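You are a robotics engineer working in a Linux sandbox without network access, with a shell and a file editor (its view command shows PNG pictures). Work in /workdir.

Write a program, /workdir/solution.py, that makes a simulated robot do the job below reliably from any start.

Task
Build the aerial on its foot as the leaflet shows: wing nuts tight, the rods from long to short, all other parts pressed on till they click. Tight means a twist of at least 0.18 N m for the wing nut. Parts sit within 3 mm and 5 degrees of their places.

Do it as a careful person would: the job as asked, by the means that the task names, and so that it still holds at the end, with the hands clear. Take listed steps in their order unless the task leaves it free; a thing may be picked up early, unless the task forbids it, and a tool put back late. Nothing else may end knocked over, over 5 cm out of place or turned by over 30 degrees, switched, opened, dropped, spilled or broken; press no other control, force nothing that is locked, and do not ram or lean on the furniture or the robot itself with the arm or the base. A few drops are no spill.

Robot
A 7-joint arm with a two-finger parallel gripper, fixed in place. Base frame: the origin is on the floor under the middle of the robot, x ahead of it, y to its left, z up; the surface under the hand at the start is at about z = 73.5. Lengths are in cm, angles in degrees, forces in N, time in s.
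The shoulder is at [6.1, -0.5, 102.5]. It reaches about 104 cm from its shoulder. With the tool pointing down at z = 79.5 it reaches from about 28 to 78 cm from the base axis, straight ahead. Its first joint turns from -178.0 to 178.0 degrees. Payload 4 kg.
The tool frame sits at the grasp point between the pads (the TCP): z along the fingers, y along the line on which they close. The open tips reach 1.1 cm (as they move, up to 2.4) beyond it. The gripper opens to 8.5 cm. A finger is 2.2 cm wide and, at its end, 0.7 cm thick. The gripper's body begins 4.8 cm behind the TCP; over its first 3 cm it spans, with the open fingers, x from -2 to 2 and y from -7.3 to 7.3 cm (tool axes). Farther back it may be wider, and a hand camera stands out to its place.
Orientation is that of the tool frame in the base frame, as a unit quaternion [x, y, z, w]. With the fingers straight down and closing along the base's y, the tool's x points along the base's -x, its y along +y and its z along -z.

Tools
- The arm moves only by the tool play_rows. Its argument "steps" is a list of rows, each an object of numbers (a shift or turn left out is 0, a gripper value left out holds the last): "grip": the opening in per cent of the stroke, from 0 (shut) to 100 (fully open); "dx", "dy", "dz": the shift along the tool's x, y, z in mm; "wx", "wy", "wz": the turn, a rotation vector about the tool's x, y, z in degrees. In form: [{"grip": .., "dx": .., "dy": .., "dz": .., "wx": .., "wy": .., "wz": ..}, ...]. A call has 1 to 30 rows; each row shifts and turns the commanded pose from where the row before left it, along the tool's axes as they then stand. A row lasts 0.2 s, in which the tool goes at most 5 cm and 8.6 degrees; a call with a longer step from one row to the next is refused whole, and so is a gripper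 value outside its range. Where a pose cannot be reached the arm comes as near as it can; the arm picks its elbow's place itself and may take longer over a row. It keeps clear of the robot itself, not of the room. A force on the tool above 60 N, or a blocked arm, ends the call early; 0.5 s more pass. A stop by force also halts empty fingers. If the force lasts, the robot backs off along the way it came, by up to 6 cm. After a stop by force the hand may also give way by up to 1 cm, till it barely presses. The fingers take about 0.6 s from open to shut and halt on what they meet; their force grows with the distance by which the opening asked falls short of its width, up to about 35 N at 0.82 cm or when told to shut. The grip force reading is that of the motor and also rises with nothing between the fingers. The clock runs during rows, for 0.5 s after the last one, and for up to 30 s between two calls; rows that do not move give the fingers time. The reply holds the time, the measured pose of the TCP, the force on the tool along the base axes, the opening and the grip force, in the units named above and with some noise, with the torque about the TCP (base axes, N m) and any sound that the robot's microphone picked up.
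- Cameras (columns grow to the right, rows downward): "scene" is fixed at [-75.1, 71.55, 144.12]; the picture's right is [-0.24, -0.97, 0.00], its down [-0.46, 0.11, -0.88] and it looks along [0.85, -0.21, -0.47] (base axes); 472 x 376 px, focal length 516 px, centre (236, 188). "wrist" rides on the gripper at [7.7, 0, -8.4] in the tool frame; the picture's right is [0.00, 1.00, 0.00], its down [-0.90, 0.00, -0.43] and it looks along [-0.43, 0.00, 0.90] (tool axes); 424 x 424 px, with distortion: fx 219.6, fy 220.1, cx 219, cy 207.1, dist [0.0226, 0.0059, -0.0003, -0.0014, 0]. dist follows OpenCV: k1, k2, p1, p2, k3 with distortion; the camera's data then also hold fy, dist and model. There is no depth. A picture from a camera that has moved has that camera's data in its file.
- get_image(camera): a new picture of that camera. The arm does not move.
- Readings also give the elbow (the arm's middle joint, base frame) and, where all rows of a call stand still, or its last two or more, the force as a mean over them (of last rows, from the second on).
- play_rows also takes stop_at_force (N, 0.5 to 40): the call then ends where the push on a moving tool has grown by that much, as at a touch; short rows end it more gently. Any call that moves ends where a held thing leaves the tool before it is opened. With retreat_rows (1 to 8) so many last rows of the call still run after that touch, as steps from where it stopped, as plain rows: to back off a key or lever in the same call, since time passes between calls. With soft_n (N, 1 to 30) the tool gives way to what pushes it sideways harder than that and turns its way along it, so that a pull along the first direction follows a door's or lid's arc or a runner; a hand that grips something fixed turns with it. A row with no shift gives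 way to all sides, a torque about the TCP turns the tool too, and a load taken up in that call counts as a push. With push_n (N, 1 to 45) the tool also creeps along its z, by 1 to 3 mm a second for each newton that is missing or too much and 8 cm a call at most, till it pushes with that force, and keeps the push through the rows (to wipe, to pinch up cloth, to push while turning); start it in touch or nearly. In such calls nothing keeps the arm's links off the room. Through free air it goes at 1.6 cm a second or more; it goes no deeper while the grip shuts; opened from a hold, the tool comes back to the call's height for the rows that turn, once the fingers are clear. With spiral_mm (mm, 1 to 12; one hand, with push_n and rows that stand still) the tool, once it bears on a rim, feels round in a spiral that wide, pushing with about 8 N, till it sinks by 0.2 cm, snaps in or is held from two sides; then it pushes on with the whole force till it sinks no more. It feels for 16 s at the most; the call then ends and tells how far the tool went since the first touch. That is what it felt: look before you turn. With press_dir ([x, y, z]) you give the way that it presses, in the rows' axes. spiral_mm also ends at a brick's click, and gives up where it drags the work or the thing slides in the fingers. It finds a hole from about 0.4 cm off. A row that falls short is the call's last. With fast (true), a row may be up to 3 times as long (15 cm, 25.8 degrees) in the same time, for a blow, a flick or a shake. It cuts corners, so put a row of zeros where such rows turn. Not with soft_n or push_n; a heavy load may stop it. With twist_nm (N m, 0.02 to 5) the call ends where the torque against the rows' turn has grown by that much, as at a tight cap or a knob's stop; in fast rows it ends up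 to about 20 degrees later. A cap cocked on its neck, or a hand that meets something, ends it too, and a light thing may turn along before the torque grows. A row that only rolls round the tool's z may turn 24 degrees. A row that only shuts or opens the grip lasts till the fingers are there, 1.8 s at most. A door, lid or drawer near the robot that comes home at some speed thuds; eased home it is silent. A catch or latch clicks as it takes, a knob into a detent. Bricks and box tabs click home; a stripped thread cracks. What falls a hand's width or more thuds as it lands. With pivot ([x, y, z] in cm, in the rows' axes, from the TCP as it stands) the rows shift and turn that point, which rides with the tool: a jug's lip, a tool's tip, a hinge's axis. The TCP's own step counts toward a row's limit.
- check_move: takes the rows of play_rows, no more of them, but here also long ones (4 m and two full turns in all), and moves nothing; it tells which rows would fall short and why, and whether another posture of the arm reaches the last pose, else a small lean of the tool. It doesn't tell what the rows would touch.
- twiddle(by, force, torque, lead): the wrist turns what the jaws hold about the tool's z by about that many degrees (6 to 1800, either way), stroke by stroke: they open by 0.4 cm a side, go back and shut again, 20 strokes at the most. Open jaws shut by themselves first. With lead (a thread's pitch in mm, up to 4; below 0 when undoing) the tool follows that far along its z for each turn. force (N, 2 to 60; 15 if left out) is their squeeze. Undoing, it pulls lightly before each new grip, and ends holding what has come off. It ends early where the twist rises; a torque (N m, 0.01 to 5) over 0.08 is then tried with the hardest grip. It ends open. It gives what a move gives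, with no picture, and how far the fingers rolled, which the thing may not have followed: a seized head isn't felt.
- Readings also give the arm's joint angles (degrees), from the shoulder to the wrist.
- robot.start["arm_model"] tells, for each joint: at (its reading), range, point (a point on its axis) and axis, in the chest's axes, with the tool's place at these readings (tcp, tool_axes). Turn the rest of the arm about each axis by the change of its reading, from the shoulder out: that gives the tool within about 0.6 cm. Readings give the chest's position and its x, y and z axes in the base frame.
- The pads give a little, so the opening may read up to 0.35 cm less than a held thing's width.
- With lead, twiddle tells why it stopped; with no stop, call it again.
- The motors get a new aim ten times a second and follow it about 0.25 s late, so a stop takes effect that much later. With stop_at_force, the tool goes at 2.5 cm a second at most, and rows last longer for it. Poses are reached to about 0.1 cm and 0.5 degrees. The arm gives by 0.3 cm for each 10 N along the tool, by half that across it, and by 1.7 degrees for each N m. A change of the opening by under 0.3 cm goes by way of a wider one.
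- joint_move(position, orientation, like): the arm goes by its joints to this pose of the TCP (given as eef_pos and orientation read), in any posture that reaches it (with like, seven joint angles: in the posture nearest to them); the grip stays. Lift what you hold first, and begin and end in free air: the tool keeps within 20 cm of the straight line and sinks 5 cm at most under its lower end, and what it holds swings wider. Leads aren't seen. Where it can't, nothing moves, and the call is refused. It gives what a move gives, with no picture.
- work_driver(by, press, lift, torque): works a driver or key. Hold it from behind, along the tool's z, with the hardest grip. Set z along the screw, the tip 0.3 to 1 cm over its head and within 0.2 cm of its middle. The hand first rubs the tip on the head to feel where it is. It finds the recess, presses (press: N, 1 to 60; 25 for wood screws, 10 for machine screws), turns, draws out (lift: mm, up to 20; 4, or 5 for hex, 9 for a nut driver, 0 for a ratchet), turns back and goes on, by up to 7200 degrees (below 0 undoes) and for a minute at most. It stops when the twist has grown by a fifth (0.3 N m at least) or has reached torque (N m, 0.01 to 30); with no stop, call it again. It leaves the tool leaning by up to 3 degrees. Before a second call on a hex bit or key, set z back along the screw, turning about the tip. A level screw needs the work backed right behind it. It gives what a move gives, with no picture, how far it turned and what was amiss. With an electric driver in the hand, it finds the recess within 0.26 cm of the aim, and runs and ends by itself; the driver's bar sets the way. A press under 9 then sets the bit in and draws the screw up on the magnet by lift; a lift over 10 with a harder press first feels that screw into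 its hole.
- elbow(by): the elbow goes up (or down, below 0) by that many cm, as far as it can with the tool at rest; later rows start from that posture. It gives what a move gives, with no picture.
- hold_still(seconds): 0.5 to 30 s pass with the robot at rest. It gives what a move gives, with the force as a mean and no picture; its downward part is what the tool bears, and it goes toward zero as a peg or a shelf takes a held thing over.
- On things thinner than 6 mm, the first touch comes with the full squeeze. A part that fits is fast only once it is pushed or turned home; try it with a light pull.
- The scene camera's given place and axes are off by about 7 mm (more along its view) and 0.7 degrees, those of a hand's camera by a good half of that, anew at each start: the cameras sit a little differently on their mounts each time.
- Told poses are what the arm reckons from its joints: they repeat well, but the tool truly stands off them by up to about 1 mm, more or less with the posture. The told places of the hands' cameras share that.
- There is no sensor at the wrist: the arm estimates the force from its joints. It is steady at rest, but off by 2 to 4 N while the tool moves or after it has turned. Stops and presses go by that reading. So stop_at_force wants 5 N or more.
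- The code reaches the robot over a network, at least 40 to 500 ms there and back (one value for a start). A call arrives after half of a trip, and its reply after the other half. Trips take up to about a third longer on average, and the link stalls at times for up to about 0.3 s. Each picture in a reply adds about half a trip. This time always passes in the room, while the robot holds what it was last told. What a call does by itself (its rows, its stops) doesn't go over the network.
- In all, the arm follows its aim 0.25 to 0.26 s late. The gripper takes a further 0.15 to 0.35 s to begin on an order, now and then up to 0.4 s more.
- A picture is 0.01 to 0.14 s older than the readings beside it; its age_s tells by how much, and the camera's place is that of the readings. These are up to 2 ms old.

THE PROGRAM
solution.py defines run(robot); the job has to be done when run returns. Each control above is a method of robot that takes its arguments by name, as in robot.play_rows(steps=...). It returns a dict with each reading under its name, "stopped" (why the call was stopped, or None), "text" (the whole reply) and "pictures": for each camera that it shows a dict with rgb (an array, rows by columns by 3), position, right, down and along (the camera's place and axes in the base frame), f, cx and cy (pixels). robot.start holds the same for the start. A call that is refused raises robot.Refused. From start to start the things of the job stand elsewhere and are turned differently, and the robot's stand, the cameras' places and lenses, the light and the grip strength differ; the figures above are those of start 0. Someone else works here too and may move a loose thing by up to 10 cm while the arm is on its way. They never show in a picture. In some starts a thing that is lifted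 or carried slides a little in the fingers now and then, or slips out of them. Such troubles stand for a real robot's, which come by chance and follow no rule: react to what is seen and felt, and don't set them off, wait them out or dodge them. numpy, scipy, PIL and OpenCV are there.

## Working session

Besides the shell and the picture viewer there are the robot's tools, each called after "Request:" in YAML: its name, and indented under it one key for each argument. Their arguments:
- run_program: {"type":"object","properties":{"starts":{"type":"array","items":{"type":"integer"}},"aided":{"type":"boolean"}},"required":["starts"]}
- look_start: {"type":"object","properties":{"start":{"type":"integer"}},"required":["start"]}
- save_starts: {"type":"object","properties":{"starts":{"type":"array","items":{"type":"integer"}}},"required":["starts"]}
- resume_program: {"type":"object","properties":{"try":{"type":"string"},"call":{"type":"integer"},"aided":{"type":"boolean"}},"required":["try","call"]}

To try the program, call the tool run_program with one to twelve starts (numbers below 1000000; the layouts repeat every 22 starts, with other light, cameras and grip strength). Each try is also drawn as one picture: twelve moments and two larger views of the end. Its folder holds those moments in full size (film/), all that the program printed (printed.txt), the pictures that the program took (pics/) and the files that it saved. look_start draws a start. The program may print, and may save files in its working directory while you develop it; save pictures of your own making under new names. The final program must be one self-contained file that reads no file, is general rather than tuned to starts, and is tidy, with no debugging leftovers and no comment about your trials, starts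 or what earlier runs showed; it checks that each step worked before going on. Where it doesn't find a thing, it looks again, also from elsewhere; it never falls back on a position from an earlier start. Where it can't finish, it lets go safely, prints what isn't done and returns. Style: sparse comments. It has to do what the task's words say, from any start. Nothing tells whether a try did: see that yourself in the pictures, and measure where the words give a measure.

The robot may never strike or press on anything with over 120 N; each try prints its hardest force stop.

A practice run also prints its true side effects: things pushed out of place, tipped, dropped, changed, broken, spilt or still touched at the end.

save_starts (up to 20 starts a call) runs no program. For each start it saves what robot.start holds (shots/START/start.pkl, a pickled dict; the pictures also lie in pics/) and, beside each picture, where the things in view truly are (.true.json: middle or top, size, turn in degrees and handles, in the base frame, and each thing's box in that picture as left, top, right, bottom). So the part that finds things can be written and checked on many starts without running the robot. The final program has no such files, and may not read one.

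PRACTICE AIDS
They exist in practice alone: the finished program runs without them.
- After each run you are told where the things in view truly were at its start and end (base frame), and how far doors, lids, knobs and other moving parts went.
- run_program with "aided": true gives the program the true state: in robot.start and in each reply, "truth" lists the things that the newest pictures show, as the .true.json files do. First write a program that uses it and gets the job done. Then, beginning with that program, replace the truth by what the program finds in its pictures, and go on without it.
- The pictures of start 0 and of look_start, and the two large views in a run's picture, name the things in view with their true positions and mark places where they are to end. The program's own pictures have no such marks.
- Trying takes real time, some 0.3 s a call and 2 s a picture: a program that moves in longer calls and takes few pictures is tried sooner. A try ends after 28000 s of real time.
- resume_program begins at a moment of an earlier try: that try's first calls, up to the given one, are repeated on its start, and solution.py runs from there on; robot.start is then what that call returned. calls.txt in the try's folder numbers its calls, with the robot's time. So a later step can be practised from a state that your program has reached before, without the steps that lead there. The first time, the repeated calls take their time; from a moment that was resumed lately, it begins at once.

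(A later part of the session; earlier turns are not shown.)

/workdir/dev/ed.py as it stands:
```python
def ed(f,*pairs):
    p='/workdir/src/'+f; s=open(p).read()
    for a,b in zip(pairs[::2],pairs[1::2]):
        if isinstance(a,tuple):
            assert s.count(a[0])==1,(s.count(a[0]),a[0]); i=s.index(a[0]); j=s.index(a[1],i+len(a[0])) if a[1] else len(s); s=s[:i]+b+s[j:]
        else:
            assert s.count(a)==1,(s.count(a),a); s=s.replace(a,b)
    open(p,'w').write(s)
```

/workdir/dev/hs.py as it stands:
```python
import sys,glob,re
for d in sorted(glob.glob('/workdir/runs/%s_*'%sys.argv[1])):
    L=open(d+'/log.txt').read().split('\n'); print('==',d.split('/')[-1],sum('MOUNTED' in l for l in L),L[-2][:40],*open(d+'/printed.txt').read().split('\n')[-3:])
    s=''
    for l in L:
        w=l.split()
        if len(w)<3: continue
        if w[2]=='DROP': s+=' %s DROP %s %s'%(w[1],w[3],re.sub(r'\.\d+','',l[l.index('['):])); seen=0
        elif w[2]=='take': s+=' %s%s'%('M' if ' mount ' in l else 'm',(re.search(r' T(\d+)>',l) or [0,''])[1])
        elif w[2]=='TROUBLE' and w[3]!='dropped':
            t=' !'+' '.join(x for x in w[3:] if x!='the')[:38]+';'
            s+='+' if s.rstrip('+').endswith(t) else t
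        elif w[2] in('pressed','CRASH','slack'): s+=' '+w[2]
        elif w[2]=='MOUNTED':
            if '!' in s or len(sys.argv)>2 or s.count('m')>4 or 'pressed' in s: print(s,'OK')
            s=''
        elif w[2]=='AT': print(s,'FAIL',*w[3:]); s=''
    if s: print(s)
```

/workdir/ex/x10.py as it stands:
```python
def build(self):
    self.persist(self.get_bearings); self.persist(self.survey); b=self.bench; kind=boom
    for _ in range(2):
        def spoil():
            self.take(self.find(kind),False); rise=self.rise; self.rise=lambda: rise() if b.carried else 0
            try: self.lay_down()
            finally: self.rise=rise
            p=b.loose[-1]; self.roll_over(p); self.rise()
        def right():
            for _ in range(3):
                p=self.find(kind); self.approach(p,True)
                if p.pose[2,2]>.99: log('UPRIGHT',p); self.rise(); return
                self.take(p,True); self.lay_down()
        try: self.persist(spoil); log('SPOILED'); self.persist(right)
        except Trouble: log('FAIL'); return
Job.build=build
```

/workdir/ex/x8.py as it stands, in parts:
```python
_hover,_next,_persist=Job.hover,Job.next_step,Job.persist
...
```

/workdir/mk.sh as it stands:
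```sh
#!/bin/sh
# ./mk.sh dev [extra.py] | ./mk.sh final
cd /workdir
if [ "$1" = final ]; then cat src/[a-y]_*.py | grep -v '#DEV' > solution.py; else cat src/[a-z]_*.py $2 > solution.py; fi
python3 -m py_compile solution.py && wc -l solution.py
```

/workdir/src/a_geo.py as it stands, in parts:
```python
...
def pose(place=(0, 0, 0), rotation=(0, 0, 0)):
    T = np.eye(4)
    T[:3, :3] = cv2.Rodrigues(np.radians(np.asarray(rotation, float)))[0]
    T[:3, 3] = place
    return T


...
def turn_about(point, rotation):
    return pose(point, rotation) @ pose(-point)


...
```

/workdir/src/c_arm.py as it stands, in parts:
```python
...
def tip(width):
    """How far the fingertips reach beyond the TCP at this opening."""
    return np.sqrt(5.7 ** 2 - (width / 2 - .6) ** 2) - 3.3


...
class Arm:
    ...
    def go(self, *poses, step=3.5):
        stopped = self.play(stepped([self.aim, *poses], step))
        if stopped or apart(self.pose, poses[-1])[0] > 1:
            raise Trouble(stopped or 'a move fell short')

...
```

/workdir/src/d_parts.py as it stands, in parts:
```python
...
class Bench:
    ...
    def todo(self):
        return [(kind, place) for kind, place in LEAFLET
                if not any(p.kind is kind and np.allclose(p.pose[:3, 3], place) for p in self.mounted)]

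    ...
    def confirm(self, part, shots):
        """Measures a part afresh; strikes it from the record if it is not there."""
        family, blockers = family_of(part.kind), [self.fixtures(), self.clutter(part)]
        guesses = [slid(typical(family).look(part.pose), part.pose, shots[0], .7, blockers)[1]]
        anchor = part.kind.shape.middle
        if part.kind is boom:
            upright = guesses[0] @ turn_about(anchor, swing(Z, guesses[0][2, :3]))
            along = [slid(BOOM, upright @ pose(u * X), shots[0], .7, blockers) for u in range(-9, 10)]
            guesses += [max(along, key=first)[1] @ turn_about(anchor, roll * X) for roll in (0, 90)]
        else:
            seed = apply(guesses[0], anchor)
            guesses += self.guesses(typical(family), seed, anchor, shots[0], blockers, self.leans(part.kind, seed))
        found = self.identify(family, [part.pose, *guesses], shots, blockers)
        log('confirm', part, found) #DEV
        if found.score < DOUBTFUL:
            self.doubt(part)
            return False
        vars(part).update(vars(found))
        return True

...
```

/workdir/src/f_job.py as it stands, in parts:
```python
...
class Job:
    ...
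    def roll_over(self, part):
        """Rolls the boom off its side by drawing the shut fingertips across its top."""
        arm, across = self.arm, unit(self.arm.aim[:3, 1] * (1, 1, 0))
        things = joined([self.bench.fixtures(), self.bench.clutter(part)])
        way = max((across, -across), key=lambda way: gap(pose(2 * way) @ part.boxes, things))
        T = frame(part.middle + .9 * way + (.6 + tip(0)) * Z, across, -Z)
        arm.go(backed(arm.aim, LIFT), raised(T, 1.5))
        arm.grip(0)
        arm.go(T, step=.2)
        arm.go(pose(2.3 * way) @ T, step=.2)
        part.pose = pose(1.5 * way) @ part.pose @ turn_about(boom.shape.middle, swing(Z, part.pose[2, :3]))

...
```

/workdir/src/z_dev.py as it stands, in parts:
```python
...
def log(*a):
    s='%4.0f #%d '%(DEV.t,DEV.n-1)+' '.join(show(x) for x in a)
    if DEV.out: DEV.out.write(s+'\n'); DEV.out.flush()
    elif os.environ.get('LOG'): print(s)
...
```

Request:
run_program:
  starts: [18,15]
  aided: true

```text
start 18: the program ran to its end; ended at 257 s after 122 calls; force stops 0; side effects: none; picture: runs/031_start18/film.png
truly, at the start (base frame, cm): aerial foot middle [48.7, 3.0, 80.0], turned -90.0 degrees; boom saddle middle [46.2, 16.5, 75.3], turned -90.0 degrees; aerial boom middle [34.7, 3.1, 75.3], turned -90.0 degrees; clamp plate middle [46.2, -10.5, 75.0], turned -90.0 degrees; wing nut middle [63.2, 24.7, 75.5], turned 86.0 degrees; wing nut middle [58.5, -11.0, 75.5], turned -101.0 degrees; reflector rod middle [53.4, 42.5, 75.7], turned 97.0 degrees; dipole loop middle [48.7, 36.0, 75.8], turned -90.0 degrees; balun block middle [60.7, 9.4, 75.6], turned -61.0 degrees; dipole cover middle [60.6, 18.4, 75.3], turned -9.0 degrees; long director rod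 middle [45.7, -34.2, 75.7], turned -90.0 degrees; long director rod middle [63.3, -5.4, 75.7], turned -1.0 degrees; medium director rod middle [45.7, -19.8, 75.7], turned -90.0 degrees; medium director rod middle [48.3, -29.6, 75.7], turned -82.0 degrees; short director rod middle [48.0, -46.0, 74.6], turned -2.0 degrees; short director rod middle [54.8, -47.1, 74.6], turned -21.0 degrees
truly, at the end (base frame, cm): aerial foot middle [48.7, 3.0, 80.0], turned -90.0 degrees; boom saddle middle [46.2, 16.5, 75.3], turned -90.0 degrees; aerial boom middle [45.5, 25.4, 75.3], turned -165.0 degrees; clamp plate middle [46.2, -10.5, 75.0], turned -90.0 degrees; wing nut middle [63.2, 24.7, 75.5], turned 86.0 degrees; wing nut middle [58.5, -11.0, 75.5], turned -101.0 degrees; reflector rod middle [53.4, 42.5, 75.7], turned 97.0 degrees; dipole loop middle [48.7, 36.0, 75.8], turned -90.0 degrees; balun block middle [60.7, 9.4, 75.6], turned -61.0 degrees; dipole cover middle [60.6, 18.4, 75.3], turned -9.0 degrees; long director rod middle [45.7, -34.2, 75.7], turned -90.0 degrees; long director rod middle [63.3, -5.4, 75.7], turned -1.0 degrees; medium director rod middle [45.7, -19.8, 75.7], turned -90.0 degrees; medium director rod middle [48.3, -29.6, 75.7], turned -82.0 degrees; short director rod middle [48.0, -46.0, 74.6], turned -2.0 degrees; short director rod middle [54.8, -47.1, 74.6], turned -21.0 degrees
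Trouble: the boom is not where it was seen.
Trouble: the boom is not where it was seen.
Not mounted: saddle, boom, clamp plate, wing nut, wing nut, dipole, reflector, balun, cover, long rod, long rod, medium rod, medium rod, short rod, short rod.
Wing nuts tight: 0 of 2. Clicks missing: 0.

start 15: the program ran to its end; ended at 229 s after 127 calls; force stops 0; side effects: none; picture: runs/031_start15/film.png
truly, at the start (base frame, cm): aerial foot middle [53.5, 29.5, 80.0], turned -45.0 degrees; boom saddle middle [42.2, 37.3, 75.3], turned -45.0 degrees; aerial boom middle [43.5, 19.7, 75.3], turned -45.0 degrees; clamp plate middle [61.3, 18.2, 75.0], turned -45.0 degrees; wing nut middle [52.7, 44.9, 75.5], turned 42.0 degrees; wing nut middle [74.2, 21.8, 75.5], turned -62.0 degrees; reflector rod middle [27.3, 63.3, 75.7], turned 146.0 degrees; dipole loop middle [30.9, 56.9, 75.8], turned 131.0 degrees; balun block middle [56.8, 41.6, 75.6], turned -136.0 degrees; dipole cover middle [41.3, 49.4, 75.3], turned -140.0 degrees; long director rod middle [74.0, -7.1, 75.7], turned 15.0 degrees; long director rod middle [82.9, 19.6, 75.7], turned 138.0 degrees; medium director rod middle [67.5, 11.3, 75.7], turned -45.0 degrees; medium director rod middle [86.6, -6.5, 74.6], turned 57.0 degrees; short director rod middle [92.2, 2.7, 74.6], turned 84.0 degrees; short director rod middle [72.6, 6.2, 75.7], turned -45.0 degrees
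truly, at the end (base frame, cm): aerial foot middle [53.5, 29.5, 80.0], turned -45.0 degrees; boom saddle middle [42.2, 37.3, 75.3], turned -45.0 degrees; aerial boom middle [38.9, 26.8, 75.3], turned -45.0 degrees; clamp plate middle [61.3, 18.2, 75.0], turned -45.0 degrees; wing nut middle [52.7, 44.9, 75.5], turned 42.0 degrees; reflector rod middle [27.3, 63.3, 75.7], turned 146.0 degrees; dipole loop middle [30.9, 56.9, 75.8], turned 131.0 degrees; balun block middle [56.8, 41.6, 75.6], turned -136.0 degrees; dipole cover middle [41.3, 49.4, 75.3], turned -140.0 degrees; long director rod middle [74.0, -7.1, 75.7], turned 15.0 degrees; long director rod middle [82.9, 19.6, 75.7], turned 138.0 degrees; medium director rod middle [67.5, 11.3, 75.7], turned -45.0 degrees; medium director rod middle [86.6, -6.5, 74.6], turned 57.0 degrees; short director rod middle [92.2, 2.7, 74.6], turned 84.0 degrees; short director rod middle [72.6, 6.2, 75.7], turned -45.0 degrees; beige work board middle [51.0, 27.0, 74.0], turned -45.0 degrees
Trouble: the boom is not where it was seen.
Trouble: stopped in row 5: the held thing left the tool; the commanded pose is now the measured one.
Trouble: the boom is not where it was seen.
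Not mounted: saddle, boom, clamp plate, wing nut, wing nut, dipole, reflector, balun, cover, long rod, long rod, medium rod, medium rod, short rod, short rod.
Wing nuts tight: 0 of 2. Clicks missing: 0.
```

```bash
cd /workdir && grep -hE "take|SPOILED|UPRIGHT|FAIL|TROU|CRASH" runs/031_start*/log.txt | cut -c1-100 | head -40
```

```text
  95 #18 take <boom 0.81 (43.6,19.7) t0 e0.06,0.03,0.03 y0> move 1.50 3.90 0.00 [29 33 1.20 109 -1.2
 120 #19 SPOILED
 121 #20 TROUBLE the boom is not where it was seen
 138 #23 UPRIGHT <boom 0.84 (38.9,26.8) t0 e0.04,0.02,0.03 y0>
 147 #26 take <boom 0.85 (38.9,26.8) t0 e0.05,0.02,0.03 y0> move 1.50 3.90 0.00 [41 33 1.30 109 -1.4
 154 #26 TROUBLE stopped in row 5: the held thing left the tool; the commanded pose is now the measu
 181 #33 take <boom 0.82 (38.9,26.8) t0 e0.05,-0.02,0.03 y0> move 1.50 3.90 0.01 [40 33 .50 109 -.30
 206 #34 SPOILED
 208 #35 TROUBLE the boom is not where it was seen
 227 #39 UPRIGHT <boom 0.86 (38.9,26.9) t0 e0.03,0.07,0.03 y0>
  92 #17 take <boom 0.82 (34.8,3.1) t0 e0.07,-0.01,0.04 y-0> move 1.50 3.90 0.01 [8.00 22 .80 133 -.
 120 #18 SPOILED
 130 #19 TROUBLE the boom is not where it was seen
 178 #30 UPRIGHT <boom 0.85 (43.0,25.5) t0 e0.05,0.05,0.03 y0>
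 194 #33 take <boom 0.85 (42.9,25.5) t0 e0.03,0.05,0.04 y0> move 1.50 3.90 0.00 [33 36 -1.30 102 .90
 217 #34 SPOILED
 227 #35 TROUBLE the boom is not where it was seen
 255 #39 UPRIGHT <boom 0.84 (45.5,25.5) t0 e0.03,0.11,0.04 y-0>
```

```bash
cd /workdir && awk '$1>104 && $1<121' runs/031_start15/calls.log | cut -c1-150; grep -hE "laid|#20 conf|#19 conf" runs/031_start*/log.txt | cut -c1-150
```

```text
105.0 joint_move 0   [38.38, 27.43, 91.78] F [-2.1, 0.2, 0.3] T [0.05, -0.44, 0.12] w 1.48 40.1 j [40, 24, -1, 102, 0, 54, -85]   
106.7 play_rows 4   [38.33, 27.35, 79.79] F [-2.5, -0.5, -0.1] T [0.11, -0.38, 0.04] w 1.48 40.2 j [40, 36, 0, 110, 0, 34, -85]   
109.1 play_rows 9  {'stop_at_force': 7.0} [38.35, 27.36, 77.26] F [0.2, 0.1, 1.2] T [0.0, 0.0, 0.11] w 1.48 39.2 j [40, 39, 0, 111, 0, 31, -85]   
110.4 play_rows 1 28.0  [38.35, 27.36, 77.27] F [1.7, -0.1, 0.5] T [-0.08, 0.22, 0.0] w 2.33 0.1 j [40, 39, 0, 111, 0, 31, -85]   
111.4 play_rows 2   [38.27, 26.2, 79.82] F [2.1, 1.5, 0.7] T [-0.16, 0.19, 0.0] w 2.33 0.1 j [39, 35, 0, 111, 0, 34, -84]   
112.7 play_rows 1 0.0  [38.3, 26.23, 79.72] F [3.3, 0.5, 1.9] T [-0.02, 0.32, 0.0] w 0.0 28.9 j [39, 35, 0, 111, 0, 33, -84]   
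114.9 play_rows 8   [38.3, 26.22, 78.48] F [2.6, 0.6, 4.5] T [-0.34, 0.2, 0.1] w 0.0 28.4 j [39, 37, 0, 112, 0, 31, -84]   
118.0 play_rows 12   [36.66, 24.63, 78.22] F [2.5, -0.1, 0.5] T [0.04, 0.39, 0.11] w 0.0 28.5 j [39, 35, 0, 116, 0, 28, -83]   
119.8 play_rows 5   [36.62, 24.62, 91.44] F [2.3, 0.0, 1.9] T [-0.05, 0.26, -0.01] w 0.0 28.4 j [39, 20, 1, 108, 0, 51, -83]   
 110 #19 laid <boom 1.00 (38.9,26.8) t0 e-4.60,7.14,0.03 y-0>
 121 #20 confirm <boom 1.00 (37.8,25.8) t0 e-1.06,-1.02,0.03 y-0> <boom 0.23 (38.0,25.0) t90 e-0.86,-1.84,0.03 y0>
 196 #34 laid <boom 1.00 (38.9,26.8) t0 e-0.00,0.04,0.03 y-0>
 111 #18 laid <boom 1.00 (42.9,25.5) t0 e-0.01,0.04,-14.46 y-0>
 130 #19 confirm <boom 1.00 (42.5,27.0) t0 e-0.40,1.49,0.04 y-0> <boom 0.12 (43.0,27.3) t14 e0.14,1.83,0.39 y-0>
 208 #34 laid <boom 1.00 (45.5,25.5) t0 e2.65,0.04,0.04 y-0>
```

```bash
cd /workdir && cat > /tmp/e.py <<'EOF'
exec(open('/workdir/dev/ed.py').read())
ed('f_job.py','part.middle + .9 * way + (.6 + tip(0)) * Z','part.middle + .2 * way + (.6 + tip(0)) * Z',
'arm.go(pose(2.3 * way) @ T, step=.2)','arm.go(pose(2.8 * way - .5 * Z) @ T, step=.2)')
EOF
python3 /tmp/e.py; sed -i 's/for _ in range(2):/for _ in range(1):/' ex/x10.py; ./mk.sh dev ex/x10.py
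```

```text
2153 solution.py
```

Request:
run_program:
  starts: [18]
  aided: true

```text
start 18: the program ran to its end; ended at 228 s after 124 calls; force stops 0; side effects: none; picture: runs/032_start18/film.png
truly, at the start (base frame, cm): aerial foot middle [48.7, 3.0, 80.0], turned -90.0 degrees; boom saddle middle [46.2, 16.5, 75.3], turned -90.0 degrees; aerial boom middle [34.7, 3.1, 75.3], turned -90.0 degrees; clamp plate middle [46.2, -10.5, 75.0], turned -90.0 degrees; wing nut middle [63.2, 24.7, 75.5], turned 86.0 degrees; wing nut middle [58.5, -11.0, 75.5], turned -101.0 degrees; reflector rod middle [53.4, 42.5, 75.7], turned 97.0 degrees; dipole loop middle [48.7, 36.0, 75.8], turned -90.0 degrees; balun block middle [60.7, 9.4, 75.6], turned -61.0 degrees; dipole cover middle [60.6, 18.4, 75.3], turned -9.0 degrees; long director rod middle [45.7, -34.2, 75.7], turned -90.0 degrees; long director rod middle [63.3, -5.4, 75.7], turned -1.0 degrees; medium director rod middle [45.7, -19.8, 75.7], turned -90.0 degrees; medium director rod middle [48.3, -29.6, 75.7], turned -82.0 degrees; short director rod middle [48.0, -46.0, 74.6], turned -2.0 degrees; short director rod middle [54.8, -47.1, 74.6], turned -21.0 degrees
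truly, at the end (base frame, cm): aerial foot middle [48.7, 3.0, 80.0], turned -90.0 degrees; boom saddle middle [46.2, 16.5, 75.3], turned -90.0 degrees; aerial boom middle [48.2, 28.5, 75.3], turned -165.0 degrees; clamp plate middle [46.2, -10.5, 75.0], turned -90.0 degrees; wing nut middle [58.5, -11.0, 75.5], turned -101.0 degrees; reflector rod middle [53.4, 42.5, 75.7], turned 97.0 degrees; dipole loop middle [48.7, 36.0, 75.8], turned -90.0 degrees; balun block middle [60.7, 9.4, 75.6], turned -61.0 degrees; dipole cover middle [60.6, 18.4, 75.3], turned -9.0 degrees; long director rod middle [45.7, -34.2, 75.7], turned -90.0 degrees; long director rod middle [63.3, -5.4, 75.7], turned -1.0 degrees; medium director rod middle [45.7, -19.8, 75.7], turned -90.0 degrees; medium director rod middle [48.3, -29.6, 75.7], turned -82.0 degrees; short director rod middle [48.0, -46.0, 74.6], turned -2.0 degrees; short director rod middle [54.8, -47.1, 74.6], turned -21.0 degrees; beige work board middle [45.2, 3.0, 74.0], turned -90.0 degrees
Trouble: the held thing left the tool; the commanded pose is now the measured one.
Not mounted: saddle, boom, clamp plate, wing nut, wing nut, dipole, reflector, balun, cover, long rod, long rod, medium rod, medium rod, short rod, short rod.
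Wing nuts tight: 0 of 2. Clicks missing: 0.
```

```bash
cd /workdir && grep -hE "take|SPOILED|UPRIGHT|FAIL|TROU|CRASH|laid|confirm <boom 1.00" runs/032_start*/log.txt | cut -c1-150 | head -20;  grep -B3 -A1 "play_rows 15" runs/032_start18/calls.log | cut -c1-110 | head -12
```

```text
  93 #17 take <boom 0.83 (34.8,3.1) t0 e0.07,-0.01,0.04 y0> move 1.50 3.90 0.01 [7.80 22 .50 133 -.20 26 83]
 112 #18 laid <boom 1.00 (42.9,25.5) t0 e-0.04,0.01,-14.46 y-0>
 122 #18 SPOILED
 131 #19 confirm <boom 1.00 (42.5,27.0) t0 e-0.03,0.26,0.04 y-0 T90> <boom 0.52 (45.8,27.7) t90 e3.30,0.98,0.04 y0 T90>
 152 #23 take <boom 0.77 (41.9,26.6) t90 e-0.56,-0.08,0.05 y0 T90> move 1.50 3.90 0.01 [35 36 -1.20 103 .80 42 -22]
 160 #23 TROUBLE the held thing left the tool; the commanded pose is now the measured one
 188 #33 take <boom 0.72 (39.2,26.0) t90 e-3.26,-0.80,0.04 y0 T90> move 1.50 3.90 0.23 [37 34 -.80 108 .60 39 -24]
 212 #34 laid <boom 1.00 (44.9,27.7) t0 e2.44,0.88,0.04 y1 T90>
 222 #35 confirm <boom 1.00 (44.9,27.7) t0 e-3.26,-0.82,0.04 y-0 T180> <boom 0.73 (48.3,28.6) t0 e0.06,0.06,0.04 y-0 T180>
 226 #36 UPRIGHT <boom 0.86 (48.2,28.6) t0 e0.03,0.05,0.04 y-0 T180>
113.1 play_rows 2   [42.78, 25.7, 79.8] F [0.0, 1.8, -0.5] T [-0.24, -0.02, 0.19] w 2.38 0.0 j [35, 38, 0, 105
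114.3 play_rows 1 0.0  [42.77, 25.72, 79.81] F [0.3, 1.9, -0.6] T [-0.26, 0.02, 0.19] w 0.0 25.8 j [35, 38, 0,
116.5 play_rows 8   [42.83, 25.72, 78.48] F [-0.8, 1.6, 4.3] T [-0.3, 0.01, 0.16] w 0.0 22.2 j [35, 39, 0, 105
120.1 play_rows 15   [42.07, 28.37, 77.94] F [-0.7, 0.9, 3.2] T [-0.24, -0.18, -0.03] w 0.0 26.3 j [39, 41, 1,
121.7 play_rows 5   [42.02, 28.44, 91.55] F [-0.8, 1.4, 0.8] T [-0.26, -0.23, 0.01] w 0.0 25.7 j [39, 28, 1, 9
--
203.8 play_rows 2   [45.3, 26.38, 79.77] F [-0.1, 1.3, -0.8] T [-0.23, -0.03, 0.08] w 2.38 0.1 j [33, 40, -1, 
205.0 play_rows 1 0.0  [45.29, 26.41, 79.78] F [0.1, 1.5, -0.7] T [-0.24, -0.02, 0.04] w 0.0 25.2 j [33, 40, -
207.2 play_rows 8   [45.24, 26.43, 78.49] F [-1.1, 0.9, 4.2] T [-0.21, -0.15, 0.12] w 0.0 21.7 j [33, 41, -1, 
210.8 play_rows 15   [44.56, 29.11, 77.94] F [-0.4, -0.4, 2.3] T [-0.18, 0.0, 0.03] w 0.0 25.5 j [37, 43, 0, 9
212.4 play_rows 5   [44.48, 29.17, 91.51] F [0.1, -0.4, -2.3] T [0.05, 0.04, 0.03] w 0.0 26.0 j [37, 30, -1, 9
```

```bash
cd /workdir && cat > /tmp/e.py <<'EOF'
exec(open('/workdir/dev/ed.py').read())
ed('d_parts.py','''            guesses += [max(along, key=first)[1] @ turn_about(anchor, roll * X) for roll in (0, 90)]
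''','''            guesses += [max(along, key=first)[1], upright @ turn_about(anchor, 90 * X)]
''')
EOF
python3 /tmp/e.py; cat dev/sl.py; python3 - <<'EOF'
import glob,collections,re
T=collections.Counter(); S=collections.Counter(); per=collections.defaultdict(list)
for f in sorted(glob.glob('/workdir/runs/*/log.txt')):
    k=None;n=0
    for l in open(f):
        w=l.split()
        if len(w)>3 and w[2]=='take': k=w[3]; T[k]+=1; n+=1
        if 'left the tool' in l: S[k]+=1; per[f.split('_')[1].split('/')[0]].append(f.split('/')[-2][:3]+k+str(n))
print({k:(S[k],T[k]) for k in T}); print(dict(per))
EOF
```

```text
exec(open('/workdir/dev/util.py').read())
import re
for d in sorted(glob.glob('/workdir/runs/0*')):
    if not os.path.exists(d+'/calls.log'): continue
    C=[l for l in open(d+'/calls.log') if 'held thing' in l]
    if not C: continue
    L=open(d+'/log.txt').read().split('\n'); R=records(d.split('/')[-1]); F=inv(R[20]['state']['foot'])
    for c in C:
        t=float(c.split()[0]); p=eval(re.search(r'(\[[^\]]*\]) F',c)[1]); tk=[l for l in L if ' take ' in l and float(l.split()[0])<=t][-1]
        print(d[-11:].replace('_start','/'),tk.split()[1],tk.split()[3],re.search(r'> (mount|move) [\d.]+ [\d.]+ \d+',tk)[0][2:],c.split()[1][:5],apply(F,p).round())
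{'<saddle': (3, 62), '<cover': (1, 59), '<balun': (2, 47), '<long': (5, 84), '<medium': (1, 193), '<wing': (16, 77), '<boom': (4, 63), '<clamp': (0, 44), '<dipole': (4, 54), '<reflec': (0, 53), '<short': (4, 157)}
{'start0': ['018<wing10', '018<wing11'], 'start1': ['018<wing8', '018<wing8', '018<wing8', '018<wing8', '018<wing8', '018<wing8', '018<wing8', '018<wing9', '018<wing9', '018<wing9', '018<short26', '027<short66'], 'start17': ['018<wing8', '018<wing9'], 'start2': ['022<wing8', '027<balun2', '027<long16'], 'start5': ['022<medium4', '022<boom6', '022<wing11'], 'start7': ['022<dipole14', '022<dipole15', '027<long23', '027<short80', '027<short102'], 'start12': ['025<saddle3', '028<dipole7', '028<cover12'], 'start18': ['025<saddle2', '027<long20', '032<boom2'], 'start19': ['025<saddle5', '025<dipole13'], 'start11': ['027<long27'], 'start14': ['027<balun19', '027<long26'], 'start15': ['030<boom1', '031<boom2']}
```

```bash
cd /workdir && cat ex/x8.py | tail -3; (cat ex/x7.py; cat <<'EOF'
_print=print
def print(*a,**k):
    if k or not str(a[0]).startswith(('Trouble','One view')): _print(*a,**k)
def next_step(self):
    if self.bench.todo[0][0] is dipole: raise SystemExit
    _next(self)
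Job.next_step=next_step
_build=Job.build
def build(self):
    try: _build(self)
    except SystemExit: pass
Job.build=build
EOF
) > ex/x11.py; ./mk.sh dev ex/x11.py
```

```text
            if (k,p)==e or e[0] is dipole and k in (balun,cover): LEAFLET.remove((k,p))
Job.hover,Job.persist=hover,persist
H.kinds=(dipole,balun,cover,*RODS)
2178 solution.py
```

Request:
run_program:
  starts: [3,5,9,13,16,20]
  aided: true

```text
start 3: the program ran to its end; ended at 1599 s after 592 calls; force stops 0; side effects: none; picture: runs/033_start3/film.png
truly, at the start (base frame, cm): aerial foot middle [53.5, 29.5, 80.0], turned -45.0 degrees; boom saddle middle [42.2, 37.3, 75.3], turned -45.0 degrees; aerial boom middle [43.6, 19.7, 75.3], turned -45.0 degrees; clamp plate middle [61.3, 18.2, 75.0], turned -45.0 degrees; wing nut middle [31.5, 37.1, 75.5], turned 46.0 degrees; wing nut middle [75.2, 25.8, 75.5], turned -60.0 degrees; reflector rod middle [34.4, 64.2, 75.7], turned 136.0 degrees; dipole loop middle [30.2, 52.8, 75.8], turned -45.0 degrees; balun block middle [41.2, 56.7, 75.6], turned -66.0 degrees; dipole cover middle [20.9, 52.6, 75.3], turned -2.0 degrees; long director rod middle [78.0, -5.9, 75.7], turned -14.0 degrees; long director rod middle [83.1, 22.3, 75.5], turned -28.0 degrees; medium director rod middle [67.5, 11.2, 75.7], turned -45.0 degrees; medium director rod middle [79.4, 7.8, 75.7], turned -45.0 degrees; short director rod middle [92.0, 0.6, 74.6], turned 34.0 degrees; short director rod middle [47.3, 7.1, 75.7], turned -133.0 degrees
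truly, at the end (base frame, cm): aerial foot middle [53.5, 29.5, 80.0], turned -45.0 degrees; boom saddle middle [53.5, 29.5, 81.9], turned -45.0 degrees; aerial boom middle [52.7, 30.2, 82.7], turned -45.0 degrees; clamp plate middle [53.6, 29.5, 83.9], turned -45.0 degrees; wing nut middle [44.6, 32.5, 75.2], turned -113.0 degrees; wing nut middle [51.8, 27.7, 85.3], turned 151.0 degrees; reflector rod middle [34.4, 64.2, 75.7], turned 136.0 degrees; dipole loop middle [30.2, 52.8, 75.8], turned -45.0 degrees; balun block middle [36.9, 51.4, 75.6], turned -120.0 degrees; dipole cover middle [20.9, 52.6, 75.3], turned -2.0 degrees; long director rod middle [78.0, -5.9, 75.7], turned -14.0 degrees; long director rod middle [83.1, 22.3, 75.5], turned -28.0 degrees; medium director rod middle [66.0, 3.5, 75.7], turned -45.0 degrees; medium director rod middle [79.4, 7.8, 75.7], turned -45.0 degrees; short director rod middle [92.0, 0.6, 74.6], turned 34.0 degrees; short director rod middle [47.3, 7.1, 75.7], turned -133.0 degrees
Not mounted: wing nut, dipole, reflector, balun, cover, long rod, long rod, medium rod, medium rod, short rod, short rod.
Wing nuts tight: 0 of 2. Clicks missing: 0.

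start 5: the program ran to its end; ended at 1205 s after 621 calls; force stops 0; side effects: none; picture: runs/033_start5/film.png
truly, at the start (base frame, cm): aerial foot middle [50.0, 33.0, 80.0], turned -45.0 degrees; boom saddle middle [38.7, 40.8, 75.3], turned -45.0 degrees; aerial boom middle [40.0, 23.2, 75.3], turned -45.0 degrees; clamp plate middle [69.4, 31.4, 75.0], turned 30.0 degrees; wing nut middle [32.8, 20.1, 75.5], turned 79.0 degrees; wing nut middle [78.3, 20.5, 75.5], turned -131.0 degrees; reflector rod middle [22.0, 61.0, 75.7], turned -45.0 degrees; dipole loop middle [26.6, 56.4, 75.8], turned -45.0 degrees; balun block middle [34.3, 46.6, 75.6], turned 110.0 degrees; dipole cover middle [38.2, 52.4, 75.3], turned -10.0 degrees; long director rod middle [74.2, 4.6, 75.7], turned -45.0 degrees; long director rod middle [90.0, 5.6, 74.6], turned 153.0 degrees; medium director rod middle [64.0, 14.8, 75.7], turned -45.0 degrees; medium director rod middle [75.9, 11.4, 75.7], turned -45.0 degrees; short director rod middle [81.0, 6.3, 75.7], turned -45.0 degrees; short director rod middle [69.1, 9.7, 75.7], turned -45.0 degrees
truly, at the end (base frame, cm): aerial foot middle [50.0, 33.1, 80.0], turned -45.0 degrees; boom saddle middle [50.0, 33.1, 81.9], turned -45.0 degrees; aerial boom middle [49.3, 33.9, 82.7], turned -44.0 degrees; clamp plate middle [50.0, 33.1, 83.9], turned 133.0 degrees; wing nut middle [51.8, 34.8, 85.3], turned 150.0 degrees; wing nut middle [48.2, 31.3, 85.3], turned 150.0 degrees; reflector rod middle [22.0, 61.0, 75.7], turned -45.0 degrees; dipole loop middle [26.6, 56.4, 75.8], turned -45.0 degrees; balun block middle [20.3, 41.6, 75.6], turned 105.0 degrees; dipole cover middle [33.5, 54.8, 75.3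], turned 15.0 degrees; long director rod middle [74.2, 4.6, 75.7], turned -45.0 degrees; long director rod middle [90.0, 5.6, 74.6], turned 153.0 degrees; medium director rod middle [60.8, 8.7, 75.7], turned -45.0 degrees; medium director rod middle [75.9, 11.4, 75.7], turned -45.0 degrees; short director rod middle [81.0, 6.3, 75.7], turned -45.0 degrees; short director rod middle [69.1, 9.7, 75.7], turned -45.0 degrees
Not mounted: dipole, reflector, balun, cover, long rod, long rod, medium rod, medium rod, short rod, short rod.
Wing nuts tight: 0 of 2. Clicks missing: 0.

start 9: the program ran to its end; ended at 1083 s after 533 calls; force stops 0; side effects: none; picture: runs/033_start9/film.png
truly, at the start (base frame, cm): aerial foot middle [46.4, 36.6, 80.0], turned -45.0 degrees; boom saddle middle [35.1, 44.3, 75.3], turned -45.0 degrees; aerial boom middle [36.5, 26.7, 75.3], turned -45.0 degrees; clamp plate middle [57.3, 43.2, 75.0], turned -149.0 degrees; wing nut middle [65.3, 38.1, 75.5], turned -39.0 degrees; reflector rod middle [15.5, 66.3, 75.7], turned 129.0 degrees; dipole loop middle [19.9, 62.1, 75.8], turned -49.0 degrees; balun block middle [29.3, 50.6, 75.6], turned -7.0 degrees; dipole cover middle [34.3, 62.3, 75.3], turned 169.0 degrees; long director rod middle [70.8, 25.1, 75.7], turned 43.0 degrees; long director rod middle [81.5, 4.4, 74.6], turned -64.0 degrees; medium director rod middle [60.5, 18.3, 75.7], turned -45.0 degrees; medium director rod middle [73.6, 27.8, 75.7], turned -132.0 degrees; short director rod middle [77.4, 9.9, 75.7], turned -45.0 degrees; short director rod middle [65.5, 13.2, 75.7], turned -45.0 degrees; beige work board middle [44.0, 34.1, 74.0], turned -45.0 degrees
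truly, at the end (base frame, cm): aerial foot middle [46.4, 36.6, 80.0], turned -45.0 degrees; boom saddle middle [46.5, 36.6, 81.9], turned -44.0 degrees; aerial boom middle [45.8, 37.4, 82.7], turned -44.0 degrees; clamp plate middle [46.4, 36.6, 83.9], turned 134.0 degrees; wing nut middle [44.7, 34.8, 85.3], turned -23.0 degrees; wing nut middle [48.2, 38.4, 85.3], turned 156.0 degrees; reflector rod middle [15.5, 66.3, 75.7], turned 129.0 degrees; dipole loop middle [19.9, 62.1, 75.8], turned -49.0 degrees; balun block middle [22.4, 50.8, 75.6], turned 0.0 degrees; dipole cover middle [31.7, 60.3, 75.3], turned -165.0 degrees; long director rod middle [70.8, 25.1, 75.7], turned 43.0 degrees; long director rod middle [81.5, 4.4, 74.6], turned -64.0 degrees; medium director rod middle [60.4, 1.5, 75.7], turned -45.0 degrees; medium director rod middle [73.6, 27.8, 75.7], turned -132.0 degrees; short director rod middle [77.4, 9.9, 75.7], turned -45.0 degrees; short director rod middle [65.5, 13.2, 75.7], turned -45.0 degrees
Not mounted: dipole, reflector, balun, cover, long rod, long rod, medium rod, medium rod, short rod, short rod.
Wing nuts tight: 0 of 2. Clicks missing: 0.

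start 13: the program ran to its end; ended at 1484 s after 679 calls; force stops 0; side effects: none; picture: runs/033_start13/film.png
truly, at the start (base frame, cm): aerial foot middle [50.0, 33.0, 80.0], turned -45.0 degrees; boom saddle middle [37.8, 64.1, 75.3], turned -47.0 degrees; aerial boom middle [35.8, 15.6, 75.3], turned 135.0 degrees; clamp plate middle [55.0, 21.7, 75.0], turned 129.0 degrees; wing nut middle [38.9, 59.3, 75.5], turned -149.0 degrees; wing nut middle [65.9, 37.1, 75.5], turned -29.0 degrees; reflector rod middle [22.0, 61.0, 75.7], turned -45.0 degrees; dipole loop middle [12.5, 63.6, 74.7], turned -61.0 degrees; balun block middle [28.4, 47.5, 75.6], turned -45.0 degrees; dipole cover middle [42.7, 54.2, 75.3], turned -152.0 degrees; long director rod middle [77.1, -7.2, 74.9], turned 99.0 degrees; long director rod middle [70.8, 16.5, 75.7], turned -45.0 degrees; medium director rod middle [64.0, 14.8, 75.7], turned -45.0 degrees; medium director rod middle [75.9, 11.4, 75.7], turned -45.0 degrees; short director rod middle [90.8, 5.6, 74.6], turned -15.0 degrees; short director rod middle [69.1, 9.7, 75.7], turned -45.0 degrees
truly, at the end (base frame, cm): aerial foot middle [50.0, 33.0, 80.0], turned -45.0 degrees; boom saddle middle [50.0, 33.1, 81.9], turned -45.0 degrees; aerial boom middle [49.2, 33.9, 82.7], turned -43.0 degrees; clamp plate middle [50.0, 33.1, 83.9], turned -45.0 degrees; wing nut middle [50.6, 34.5, 85.3], turned 43.0 degrees; wing nut middle [48.2, 31.3, 85.3], turned 152.0 degrees; reflector rod middle [22.0, 61.0, 75.7], turned -45.0 degrees; dipole loop middle [12.5, 63.6, 74.7], turned -61.0 degrees; balun block middle [24.0, 49.2, 75.6], turned -45.0 degrees; long director rod middle [77.1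, -7.2, 74.9], turned 99.0 degrees; long director rod middle [64.0, -2.0, 75.7], turned -60.0 degrees; medium director rod middle [57.0, 8.6, 75.7], turned -45.0 degrees; medium director rod middle [75.9, 11.4, 75.7], turned -45.0 degrees; short director rod middle [90.8, 5.6, 74.6], turned -15.0 degrees; short director rod middle [69.1, 9.7, 75.7], turned -45.0 degrees; spares box middle [4.0, 116.2, 99.3], turned -45.0 degrees
Not mounted: wing nut, dipole, reflector, balun, cover, long rod, long rod, medium rod, medium rod, short rod, short rod.
Wing nuts tight: 0 of 2. Clicks missing: 0.

start 16: the program ran to its end; ended at 1542 s after 624 calls; force stops 0; side effects: none; picture: runs/033_start16/film.png
truly, at the start (base frame, cm): aerial foot middle [53.5, 29.5, 80.0], turned -45.0 degrees; boom saddle middle [42.2, 37.3, 75.3], turned -45.0 degrees; aerial boom middle [43.6, 19.7, 75.3], turned -45.0 degrees; clamp plate middle [41.4, 11.2, 75.0], turned 35.0 degrees; wing nut middle [68.0, 21.4, 75.5], turned 168.0 degrees; wing nut middle [66.3, 34.4, 75.5], turned 81.0 degrees; reflector rod middle [21.3, 54.7, 75.7], turned -30.0 degrees; dipole loop middle [30.2, 52.8, 75.8], turned -45.0 degrees; balun block middle [53.1, 49.6, 75.6], turned 19.0 degrees; dipole cover middle [40.6, 49.8, 75.3], turned 179.0 degrees; long director rod middle [77.7, 1.1, 75.7], turned -45.0 degrees; long director rod middle [74.3, 12.9, 75.7], turned -45.0 degrees; medium director rod middle [67.5, 11.2, 75.7], turned -45.0 degrees; medium director rod middle [91.4, -2.2, 74.6], turned 111.0 degrees; short director rod middle [82.2, 10.4, 75.7], turned -45.0 degrees; short director rod middle [72.6, 6.2, 75.7], turned -45.0 degrees
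truly, at the end (base frame, cm): aerial foot middle [53.5, 29.5, 80.0], turned -45.0 degrees; boom saddle middle [53.6, 29.5, 81.9], turned -45.0 degrees; aerial boom middle [52.8, 30.2, 82.7], turned -46.0 degrees; clamp plate middle [53.6, 29.4, 83.9], turned -45.0 degrees; wing nut middle [54.9, 21.9, 75.4], turned -21.0 degrees; wing nut middle [51.8, 27.7, 85.3], turned -30.0 degrees; reflector rod middle [21.3, 54.7, 75.7], turned -30.0 degrees; dipole loop middle [30.2, 52.8, 75.8], turned -45.0 degrees; balun block middle [40.5, 51.5, 75.6], turned 30.0 degrees; dipole cover middle [23.7, 38.2, 75.3], turned -165.0 degrees; long director rod middle [77.7, 1.1, 75.7], turned -45.0 degrees; long director rod middle [67.6, -2.0, 75.7], turned -60.0 degrees; medium director rod middle [62.1, -0.3, 75.7], turned -45.0 degrees; medium director rod middle [91.4, -2.2, 74.6], turned 111.0 degrees; short director rod middle [82.2, 10.4, 75.7], turned -45.0 degrees; short director rod middle [72.6, 6.2, 75.7], turned -45.0 degrees
Not mounted: wing nut, dipole, reflector, balun, cover, long rod, long rod, medium rod, medium rod, short rod, short rod.
Wing nuts tight: 0 of 2. Clicks missing: 0.

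start 20: the program ran to its end; ended at 1066 s after 554 calls; force stops 0; side effects: none; picture: runs/033_start20/film.png
truly, at the start (base frame, cm): aerial foot middle [39.0, 35.9, 80.0], turned -44.0 degrees; boom saddle middle [27.6, 43.6, 75.3], turned -44.0 degrees; aerial boom middle [29.1, 26.0, 75.3], turned -44.0 degrees; clamp plate middle [54.6, 30.3, 75.0], turned 157.0 degrees; wing nut middle [22.6, 57.2, 75.5], turned -49.0 degrees; wing nut middle [62.6, 29.9, 75.5], turned 180.0 degrees; reflector rod middle [4.8, 70.0, 74.6], turned 88.0 degrees; dipole loop middle [34.9, 58.5, 75.8], turned -136.0 degrees; balun block middle [46.0, 47.0, 75.6], turned -65.0 degrees; dipole cover middle [18.4, 62.7, 75.3], turned 78.0 degrees; long director rod middle [63.5, 7.8, 75.7], turned -44.0 degrees; long director rod middle [60.0, 19.6, 75.7], turned -44.0 degrees; medium director rod middle [53.2, 17.8, 75.7], turned -44.0 degrees; medium director rod middle [65.1, 14.6, 75.7], turned -44.0 degrees; short director rod middle [66.3, -4.0, 74.6], turned -12.0 degrees; short director rod middle [76.5, 4.7, 74.6], turned 5.0 degrees
truly, at the end (base frame, cm): aerial foot middle [39.0, 36.0, 80.0], turned -44.0 degrees; boom saddle middle [39.0, 36.0, 81.9], turned -44.0 degrees; aerial boom middle [38.3, 36.8, 82.7], turned -47.0 degrees; clamp plate middle [38.9, 35.9, 83.9], turned 134.0 degrees; wing nut middle [37.2, 34.2, 85.3], turned 163.0 degrees; wing nut middle [40.7, 37.7, 85.3], turned -17.0 degrees; reflector rod middle [4.8, 70.0, 74.6], turned 88.0 degrees; dipole loop middle [34.9, 58.5, 75.8], turned -136.0 degrees; balun block middle [46.0, 47.0, 75.6], turned -65.0 degrees; dipole cover middle [18.4, 62.7, 75.3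], turned 78.0 degrees; long director rod middle [63.5, 7.8, 75.7], turned -44.0 degrees; long director rod middle [60.9, 19.6, 75.7], turned -45.0 degrees; medium director rod middle [51.6, 6.5, 75.7], turned -45.0 degrees; medium director rod middle [65.1, 14.6, 75.7], turned -44.0 degrees; short director rod middle [66.3, -4.0, 74.6], turned -12.0 degrees; short director rod middle [76.5, 4.7, 74.6], turned 5.0 degrees
Not mounted: dipole, reflector, balun, cover, long rod, long rod, medium rod, medium rod, short rod, short rod.
Wing nuts tight: 0 of 2. Clicks missing: 0.
```

```bash
cd /workdir; python3 dev/hs.py 033 all | cut -c1-330
```

```text
== 033_start13 4 1484 #191 END cpu 450.98 MB 270 Not mounted: wing nut, dipole, reflector, balun, cover, long rod, long rod, medium rod, medium rod, short rod, short rod. Wing nuts tight: 0 of 2. Clicks missing: 0. 
 M #16 DROP saddle [-30 11 17] m M !fingers missed saddle; M OK
 m m m m m m M #57 DROP boom [-1 -1 17] m M OK
 M #80 DROP clamp [ -1 17] M OK
 M #91 DROP wing [-13 4 17] m118 !fingers missed wing nut; M OK
 m96 !fingers missed wing nut; !wing nut is not where it was seen; m118 !fingers missed wing nut; m96 !fingers missed wing nut; !wing nut is not where it was seen; m96 m96 M #174 DROP wing [-  17] m !fingers missed wing nut; !wing nut is not where it was seen; FAIL (-0.1,-2.5,10.7 t0 y15) (-0.6,1.5,10.7 t0 y86) (-0.5,-15.1,0.9 t
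== 033_start16 4 1542 #185 END cpu 440.98 MB 263 Not mounted: wing nut, dipole, reflector, balun, cover, long rod, long rod, medium rod, medium rod, short rod, short rod. Wing nuts tight: 0 of 2. Clicks missing: 0. 
 M #16 DROP saddle [-6 -1 17] m33 M !fingers missed saddle; M OK
 m m m m m M #55 DROP boom [-1 - 17] m90 M180 OK
 M #78 DROP clamp [1  17] M OK
 M #89 DROP wing [3 -2 17] !fingers cannot get at wing nut; M OK
 !wing nut is not where it was seen;++ !no wing nut is in sight; m142 !fingers met something beside wing nut; !wing nut is not where it was seen;++ FAIL (6.3,-4.3,0.8 t142 y25) (-0.0,-2.5,10.8 t0 y16) (-0.0,-2.5,12.5 t0 y-89)
== 033_start20 5 1066 #124 END cpu 156.56 MB 249 Not mounted: dipole, reflector, balun, cover, long rod, long rod, medium rod, medium rod, short rod, short rod. Wing nuts tight: 0 of 2. Clicks missing: 0. 
 M #16 DROP saddle [-1 -1 17] m168 m90 M OK
 m m m m M #51 DROP boom [-2 -2 17] m90 M OK
 M #78 DROP clamp [-4 - 17] m160 !stopped in row 6: held thing left tool; m167 M180 OK
 M #102 DROP wing [-4 -4 17] m M OK
 M #116 DROP wing [9 7 17] M OK
== 033_start3 4 1598 #179 END cpu 717.10 MB 269 Not mounted: wing nut, dipole, reflector, balun, cover, long rod, long rod, medium rod, medium rod, short rod, short rod. Wing nuts tight: 0 of 2. Clicks missing: 0. 
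 M #16 DROP saddle [-14 -2 17] M OK
 m m m m M #43 DROP boom [-1  17] m M OK
 M #66 DROP clamp [ - 17] m M OK
 M #81 DROP wing [-5 -4 17] m96 !fingers missed wing nut; m M OK
 m96 !fingers missed wing nut; m96 !fingers met something beside wing nut; !wing nut is not where it was seen;+++++ FAIL (-8.5,-4.2,0.6 t96 y-67) (-0.0,-2.5,10.7 t0 y16) (-8.4,-3.5,0.6 t96 y-67)
== 033_start5 5 1205 #143 END cpu 168.02 MB 246 Not mounted: dipole, reflector, balun, cover, long rod, long rod, medium rod, medium rod, short rod, short rod. Wing nuts tight: 0 of 2. Clicks missing: 0. 
 M #16 DROP saddle [-1  17] m21 !stopped in row 5: held thing left tool; M OK
 m m m M #46 DROP boom [-1 - 17] m90 !held thing left tool; commanded pose i; m90 M180 OK
 M #76 DROP clamp [-  17] m M OK
 M #91 DROP wing [- -5 17] m96 m96 !fingers missed wing nut; m m96 !fingers missed wing nut; M OK
 m118 M #127 DROP wing [8 -6 17] m180 m118 M OK
== 033_start9 5 1083 #118 END cpu 136.07 MB 246 Not mounted: dipole, reflector, balun, cover, long rod, long rod, medium rod, medium rod, short rod, short rod. Wing nuts tight: 0 of 2. Clicks missing: 0. 
 M #16 DROP saddle [-14 -2 17] M OK
 m !fingers missed cover; m m m M #42 DROP boom [-2 - 17] m19 !boom is not where it was seen; m90 m180 M180 OK
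 M #81 DROP clamp [1 2 17] M180 OK
 M #92 DROP wing [-2 - 17] m M OK
 M #106 DROP wing [12 13 17] m M OK
```

```bash
cd /workdir && for s in 3 16; do awk '/DROP wing/{f=1} f' runs/033_start$s/log.txt | grep -E "take|width|TROU|laid|confirm" | sed -e 's/wing n//g' -e 's/confirm <[^>]*>/c/' | cut -c1-105 | tail -42 | head -34; echo; done
```

```text
 561 #81 TROUBLE dropped
 599 #87 c < 0.63 (45.7,33.5) t96 e0.11,0.01,0.06 y2 T96>
 604 #88 c < 0.65 (45.7,33.5) t96 e0.10,0.04,0.05 y3 T96>
 604 #88 take < 0.65 (45.7,33.5) t96 e0.10,0.04,0.05 y3 T96> move 1.70 2.50 20.93 [32 33 -5.70 117 -8.10 
 609 #88 width 0.91
 610 #88 TROUBLE the fingers missed the ut
 624 #90 c < 0.79 (75.3,25.8) t0 e0.09,0.01,-0.01 y1>
 631 #91 c < 0.78 (75.3,25.8) t0 e0.07,0.01,-0.01 y1>
 631 #91 take < 0.78 (75.3,25.8) t0 e0.07,0.01,-0.01 y1> move 2.95 5.35 10.00 [19 63 .30 43 -2.60 64 12]
 654 #92 laid < 1.00 (43.1,18.9) t0 e-2.11,-14.05,0.29 y53 T96>
 656 #93 c < 0.76 (43.1,18.9) t0 e0.10,-0.04,-0.01 y10>
 661 #94 c < 0.77 (43.1,18.9) t0 e0.08,-0.03,-0.01 y-1>
 666 #95 c < 0.80 (43.1,18.9) t0 e0.07,-0.04,-0.01 y0>
 666 #95 take < 0.80 (43.1,18.9) t0 e0.07,-0.04,-0.01 y0> mount 2.95 5.35 0.00 [25 32 -2.00 110 1.70 38 .
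 884 #107 c < 0.66 (45.2,33.0) t96 e0.02,0.02,0.05 y1 T96>
 888 #108 c < 0.67 (45.2,33.0) t96 e0.01,0.03,0.05 y1 T96>
 888 #108 take < 0.67 (45.2,33.0) t96 e0.01,0.03,0.05 y1 T96> move 1.70 2.80 11.81 [40 34 -1.20 107 3.00 
 894 #108 width 0.91
 895 #108 TROUBLE the fingers missed the ut
 990 #118 c < 0.61 (44.6,32.4) t96 e-0.02,-0.07,0.06 y-2 T96>
 994 #119 c < 0.66 (44.6,32.5) t96 e0.00,-0.03,0.06 y1 T96>
 994 #119 take < 0.66 (44.6,32.5) t96 e0.00,-0.03,0.06 y1 T96> move 2.95 5.35 70.00 [96 69 20 96 53 62 -1
1000 #119 TROUBLE the fingers met something beside the ut
1096 #129 c < 0.27 (13.6,85.5) t96 e-10.23,47.39,-1.34 y-52>
1096 #129 TROUBLE the ut is not where it was seen
1204 #139 c < 0.28 (13.0,83.0) t96 e-10.78,44.92,-1.34 y50>
1204 #139 TROUBLE the ut is not where it was seen
1302 #149 c < 0.28 (38.4,67.6) t96 e6.93,30.49,-0.24 y62>
1302 #149 TROUBLE the ut is not where it was seen
1400 #159 c < 0.25 (14.1,86.4) t96 e-9.69,48.29,-1.34 y21>
1400 #159 TROUBLE the ut is not where it was seen
1504 #169 c < 0.18 (47.1,64.6) t96 e1.50,31.15,-1.04 y20 T96>
1504 #169 TROUBLE the ut is not where it was seen
1598 #179 c < 0.27 (39.0,67.5) t96 e7.46,30.38,-1.34 y53>

 670 #89 TROUBLE dropped
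 723 #95 c < 0.42 (54.7,22.0) t123 e-0.21,0.00,-0.18 y4 T141>
 728 #96 c < 0.48 (54.8,22.0) t131 e-0.14,-0.01,-0.10 y0 T141>
 735 #97 c < 0.53 (54.8,21.9) t125 e-0.11,-0.08,-0.03 y-1 T141>
 747 #98 c < 0.49 (54.8,22.0) t140 e-0.09,-0.04,-0.04 y-2 T141>
 747 #98 TROUBLE the fingers cannot get at the ut
 756 #99 c < 0.71 (66.3,34.4) t0 e-0.02,-0.05,-0.05 y0>
 760 #100 c < 0.72 (66.3,34.4) t0 e-0.02,-0.02,-0.05 y-0>
 760 #100 take < 0.72 (66.3,34.4) t0 e-0.02,-0.02,-0.05 y-0> mount 2.95 5.35 0.00 [30 66 1.70 35 -1.50 79
 990 #116 c < 0.29 (55.0,22.7) t156 e0.05,0.83,-0.09 y33 T142>
 990 #116 TROUBLE the ut is not where it was seen
1004 #118 c < 0.20 (31.6,53.5) t96 e-20.17,25.82,-10.09 y-12>
1004 #118 TROUBLE the ut is not where it was seen
1076 #128 c < 0.40 (55.1,22.5) t8 e0.20,0.55,0.74 y37 T142>
1089 #129 c < 0.28 (55.1,22.4) t7 e0.19,0.54,0.72 y25 T142>
1089 #129 TROUBLE the ut is not where it was seen
1162 #141 TROUBLE no ut is in sight
1258 #151 c < 0.48 (54.7,21.9) t124 e-0.19,-0.00,-0.08 y2 T142>
1266 #152 c < 0.49 (54.7,21.9) t130 e-0.16,-0.01,0.01 y2 T142>
1274 #153 c < 0.46 (54.8,21.9) t138 e-0.10,-0.03,0.10 y-2 T142>
1283 #154 c < 0.44 (54.8,21.9) t140 e-0.09,-0.00,0.05 y-2 T142>
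1283 #154 take < 0.44 (54.8,21.9) t140 e-0.09,-0.00,0.05 y-2 T142> move 3.00 5.40 71.69 [-21 67 -6.40 98 
1289 #154 TROUBLE the fingers met something beside the ut
1369 #164 c < 0.24 (14.8,83.3) t96 e-37.01,55.61,-11.19 y-27>
1369 #164 TROUBLE the ut is not where it was seen
1445 #174 c < 0.07 (13.7,85.0) t96 e-38.07,57.34,-11.19 y-81>
1445 #174 TROUBLE the ut is not where it was seen
1522 #184 c < 0.38 (55.1,22.4) t6 e0.16,0.54,0.81 y38 T142>
1536 #185 c < 0.28 (55.1,22.4) t7 e0.15,0.52,0.71 y25 T142>
1536 #185 TROUBLE the ut is not where it was seen
```

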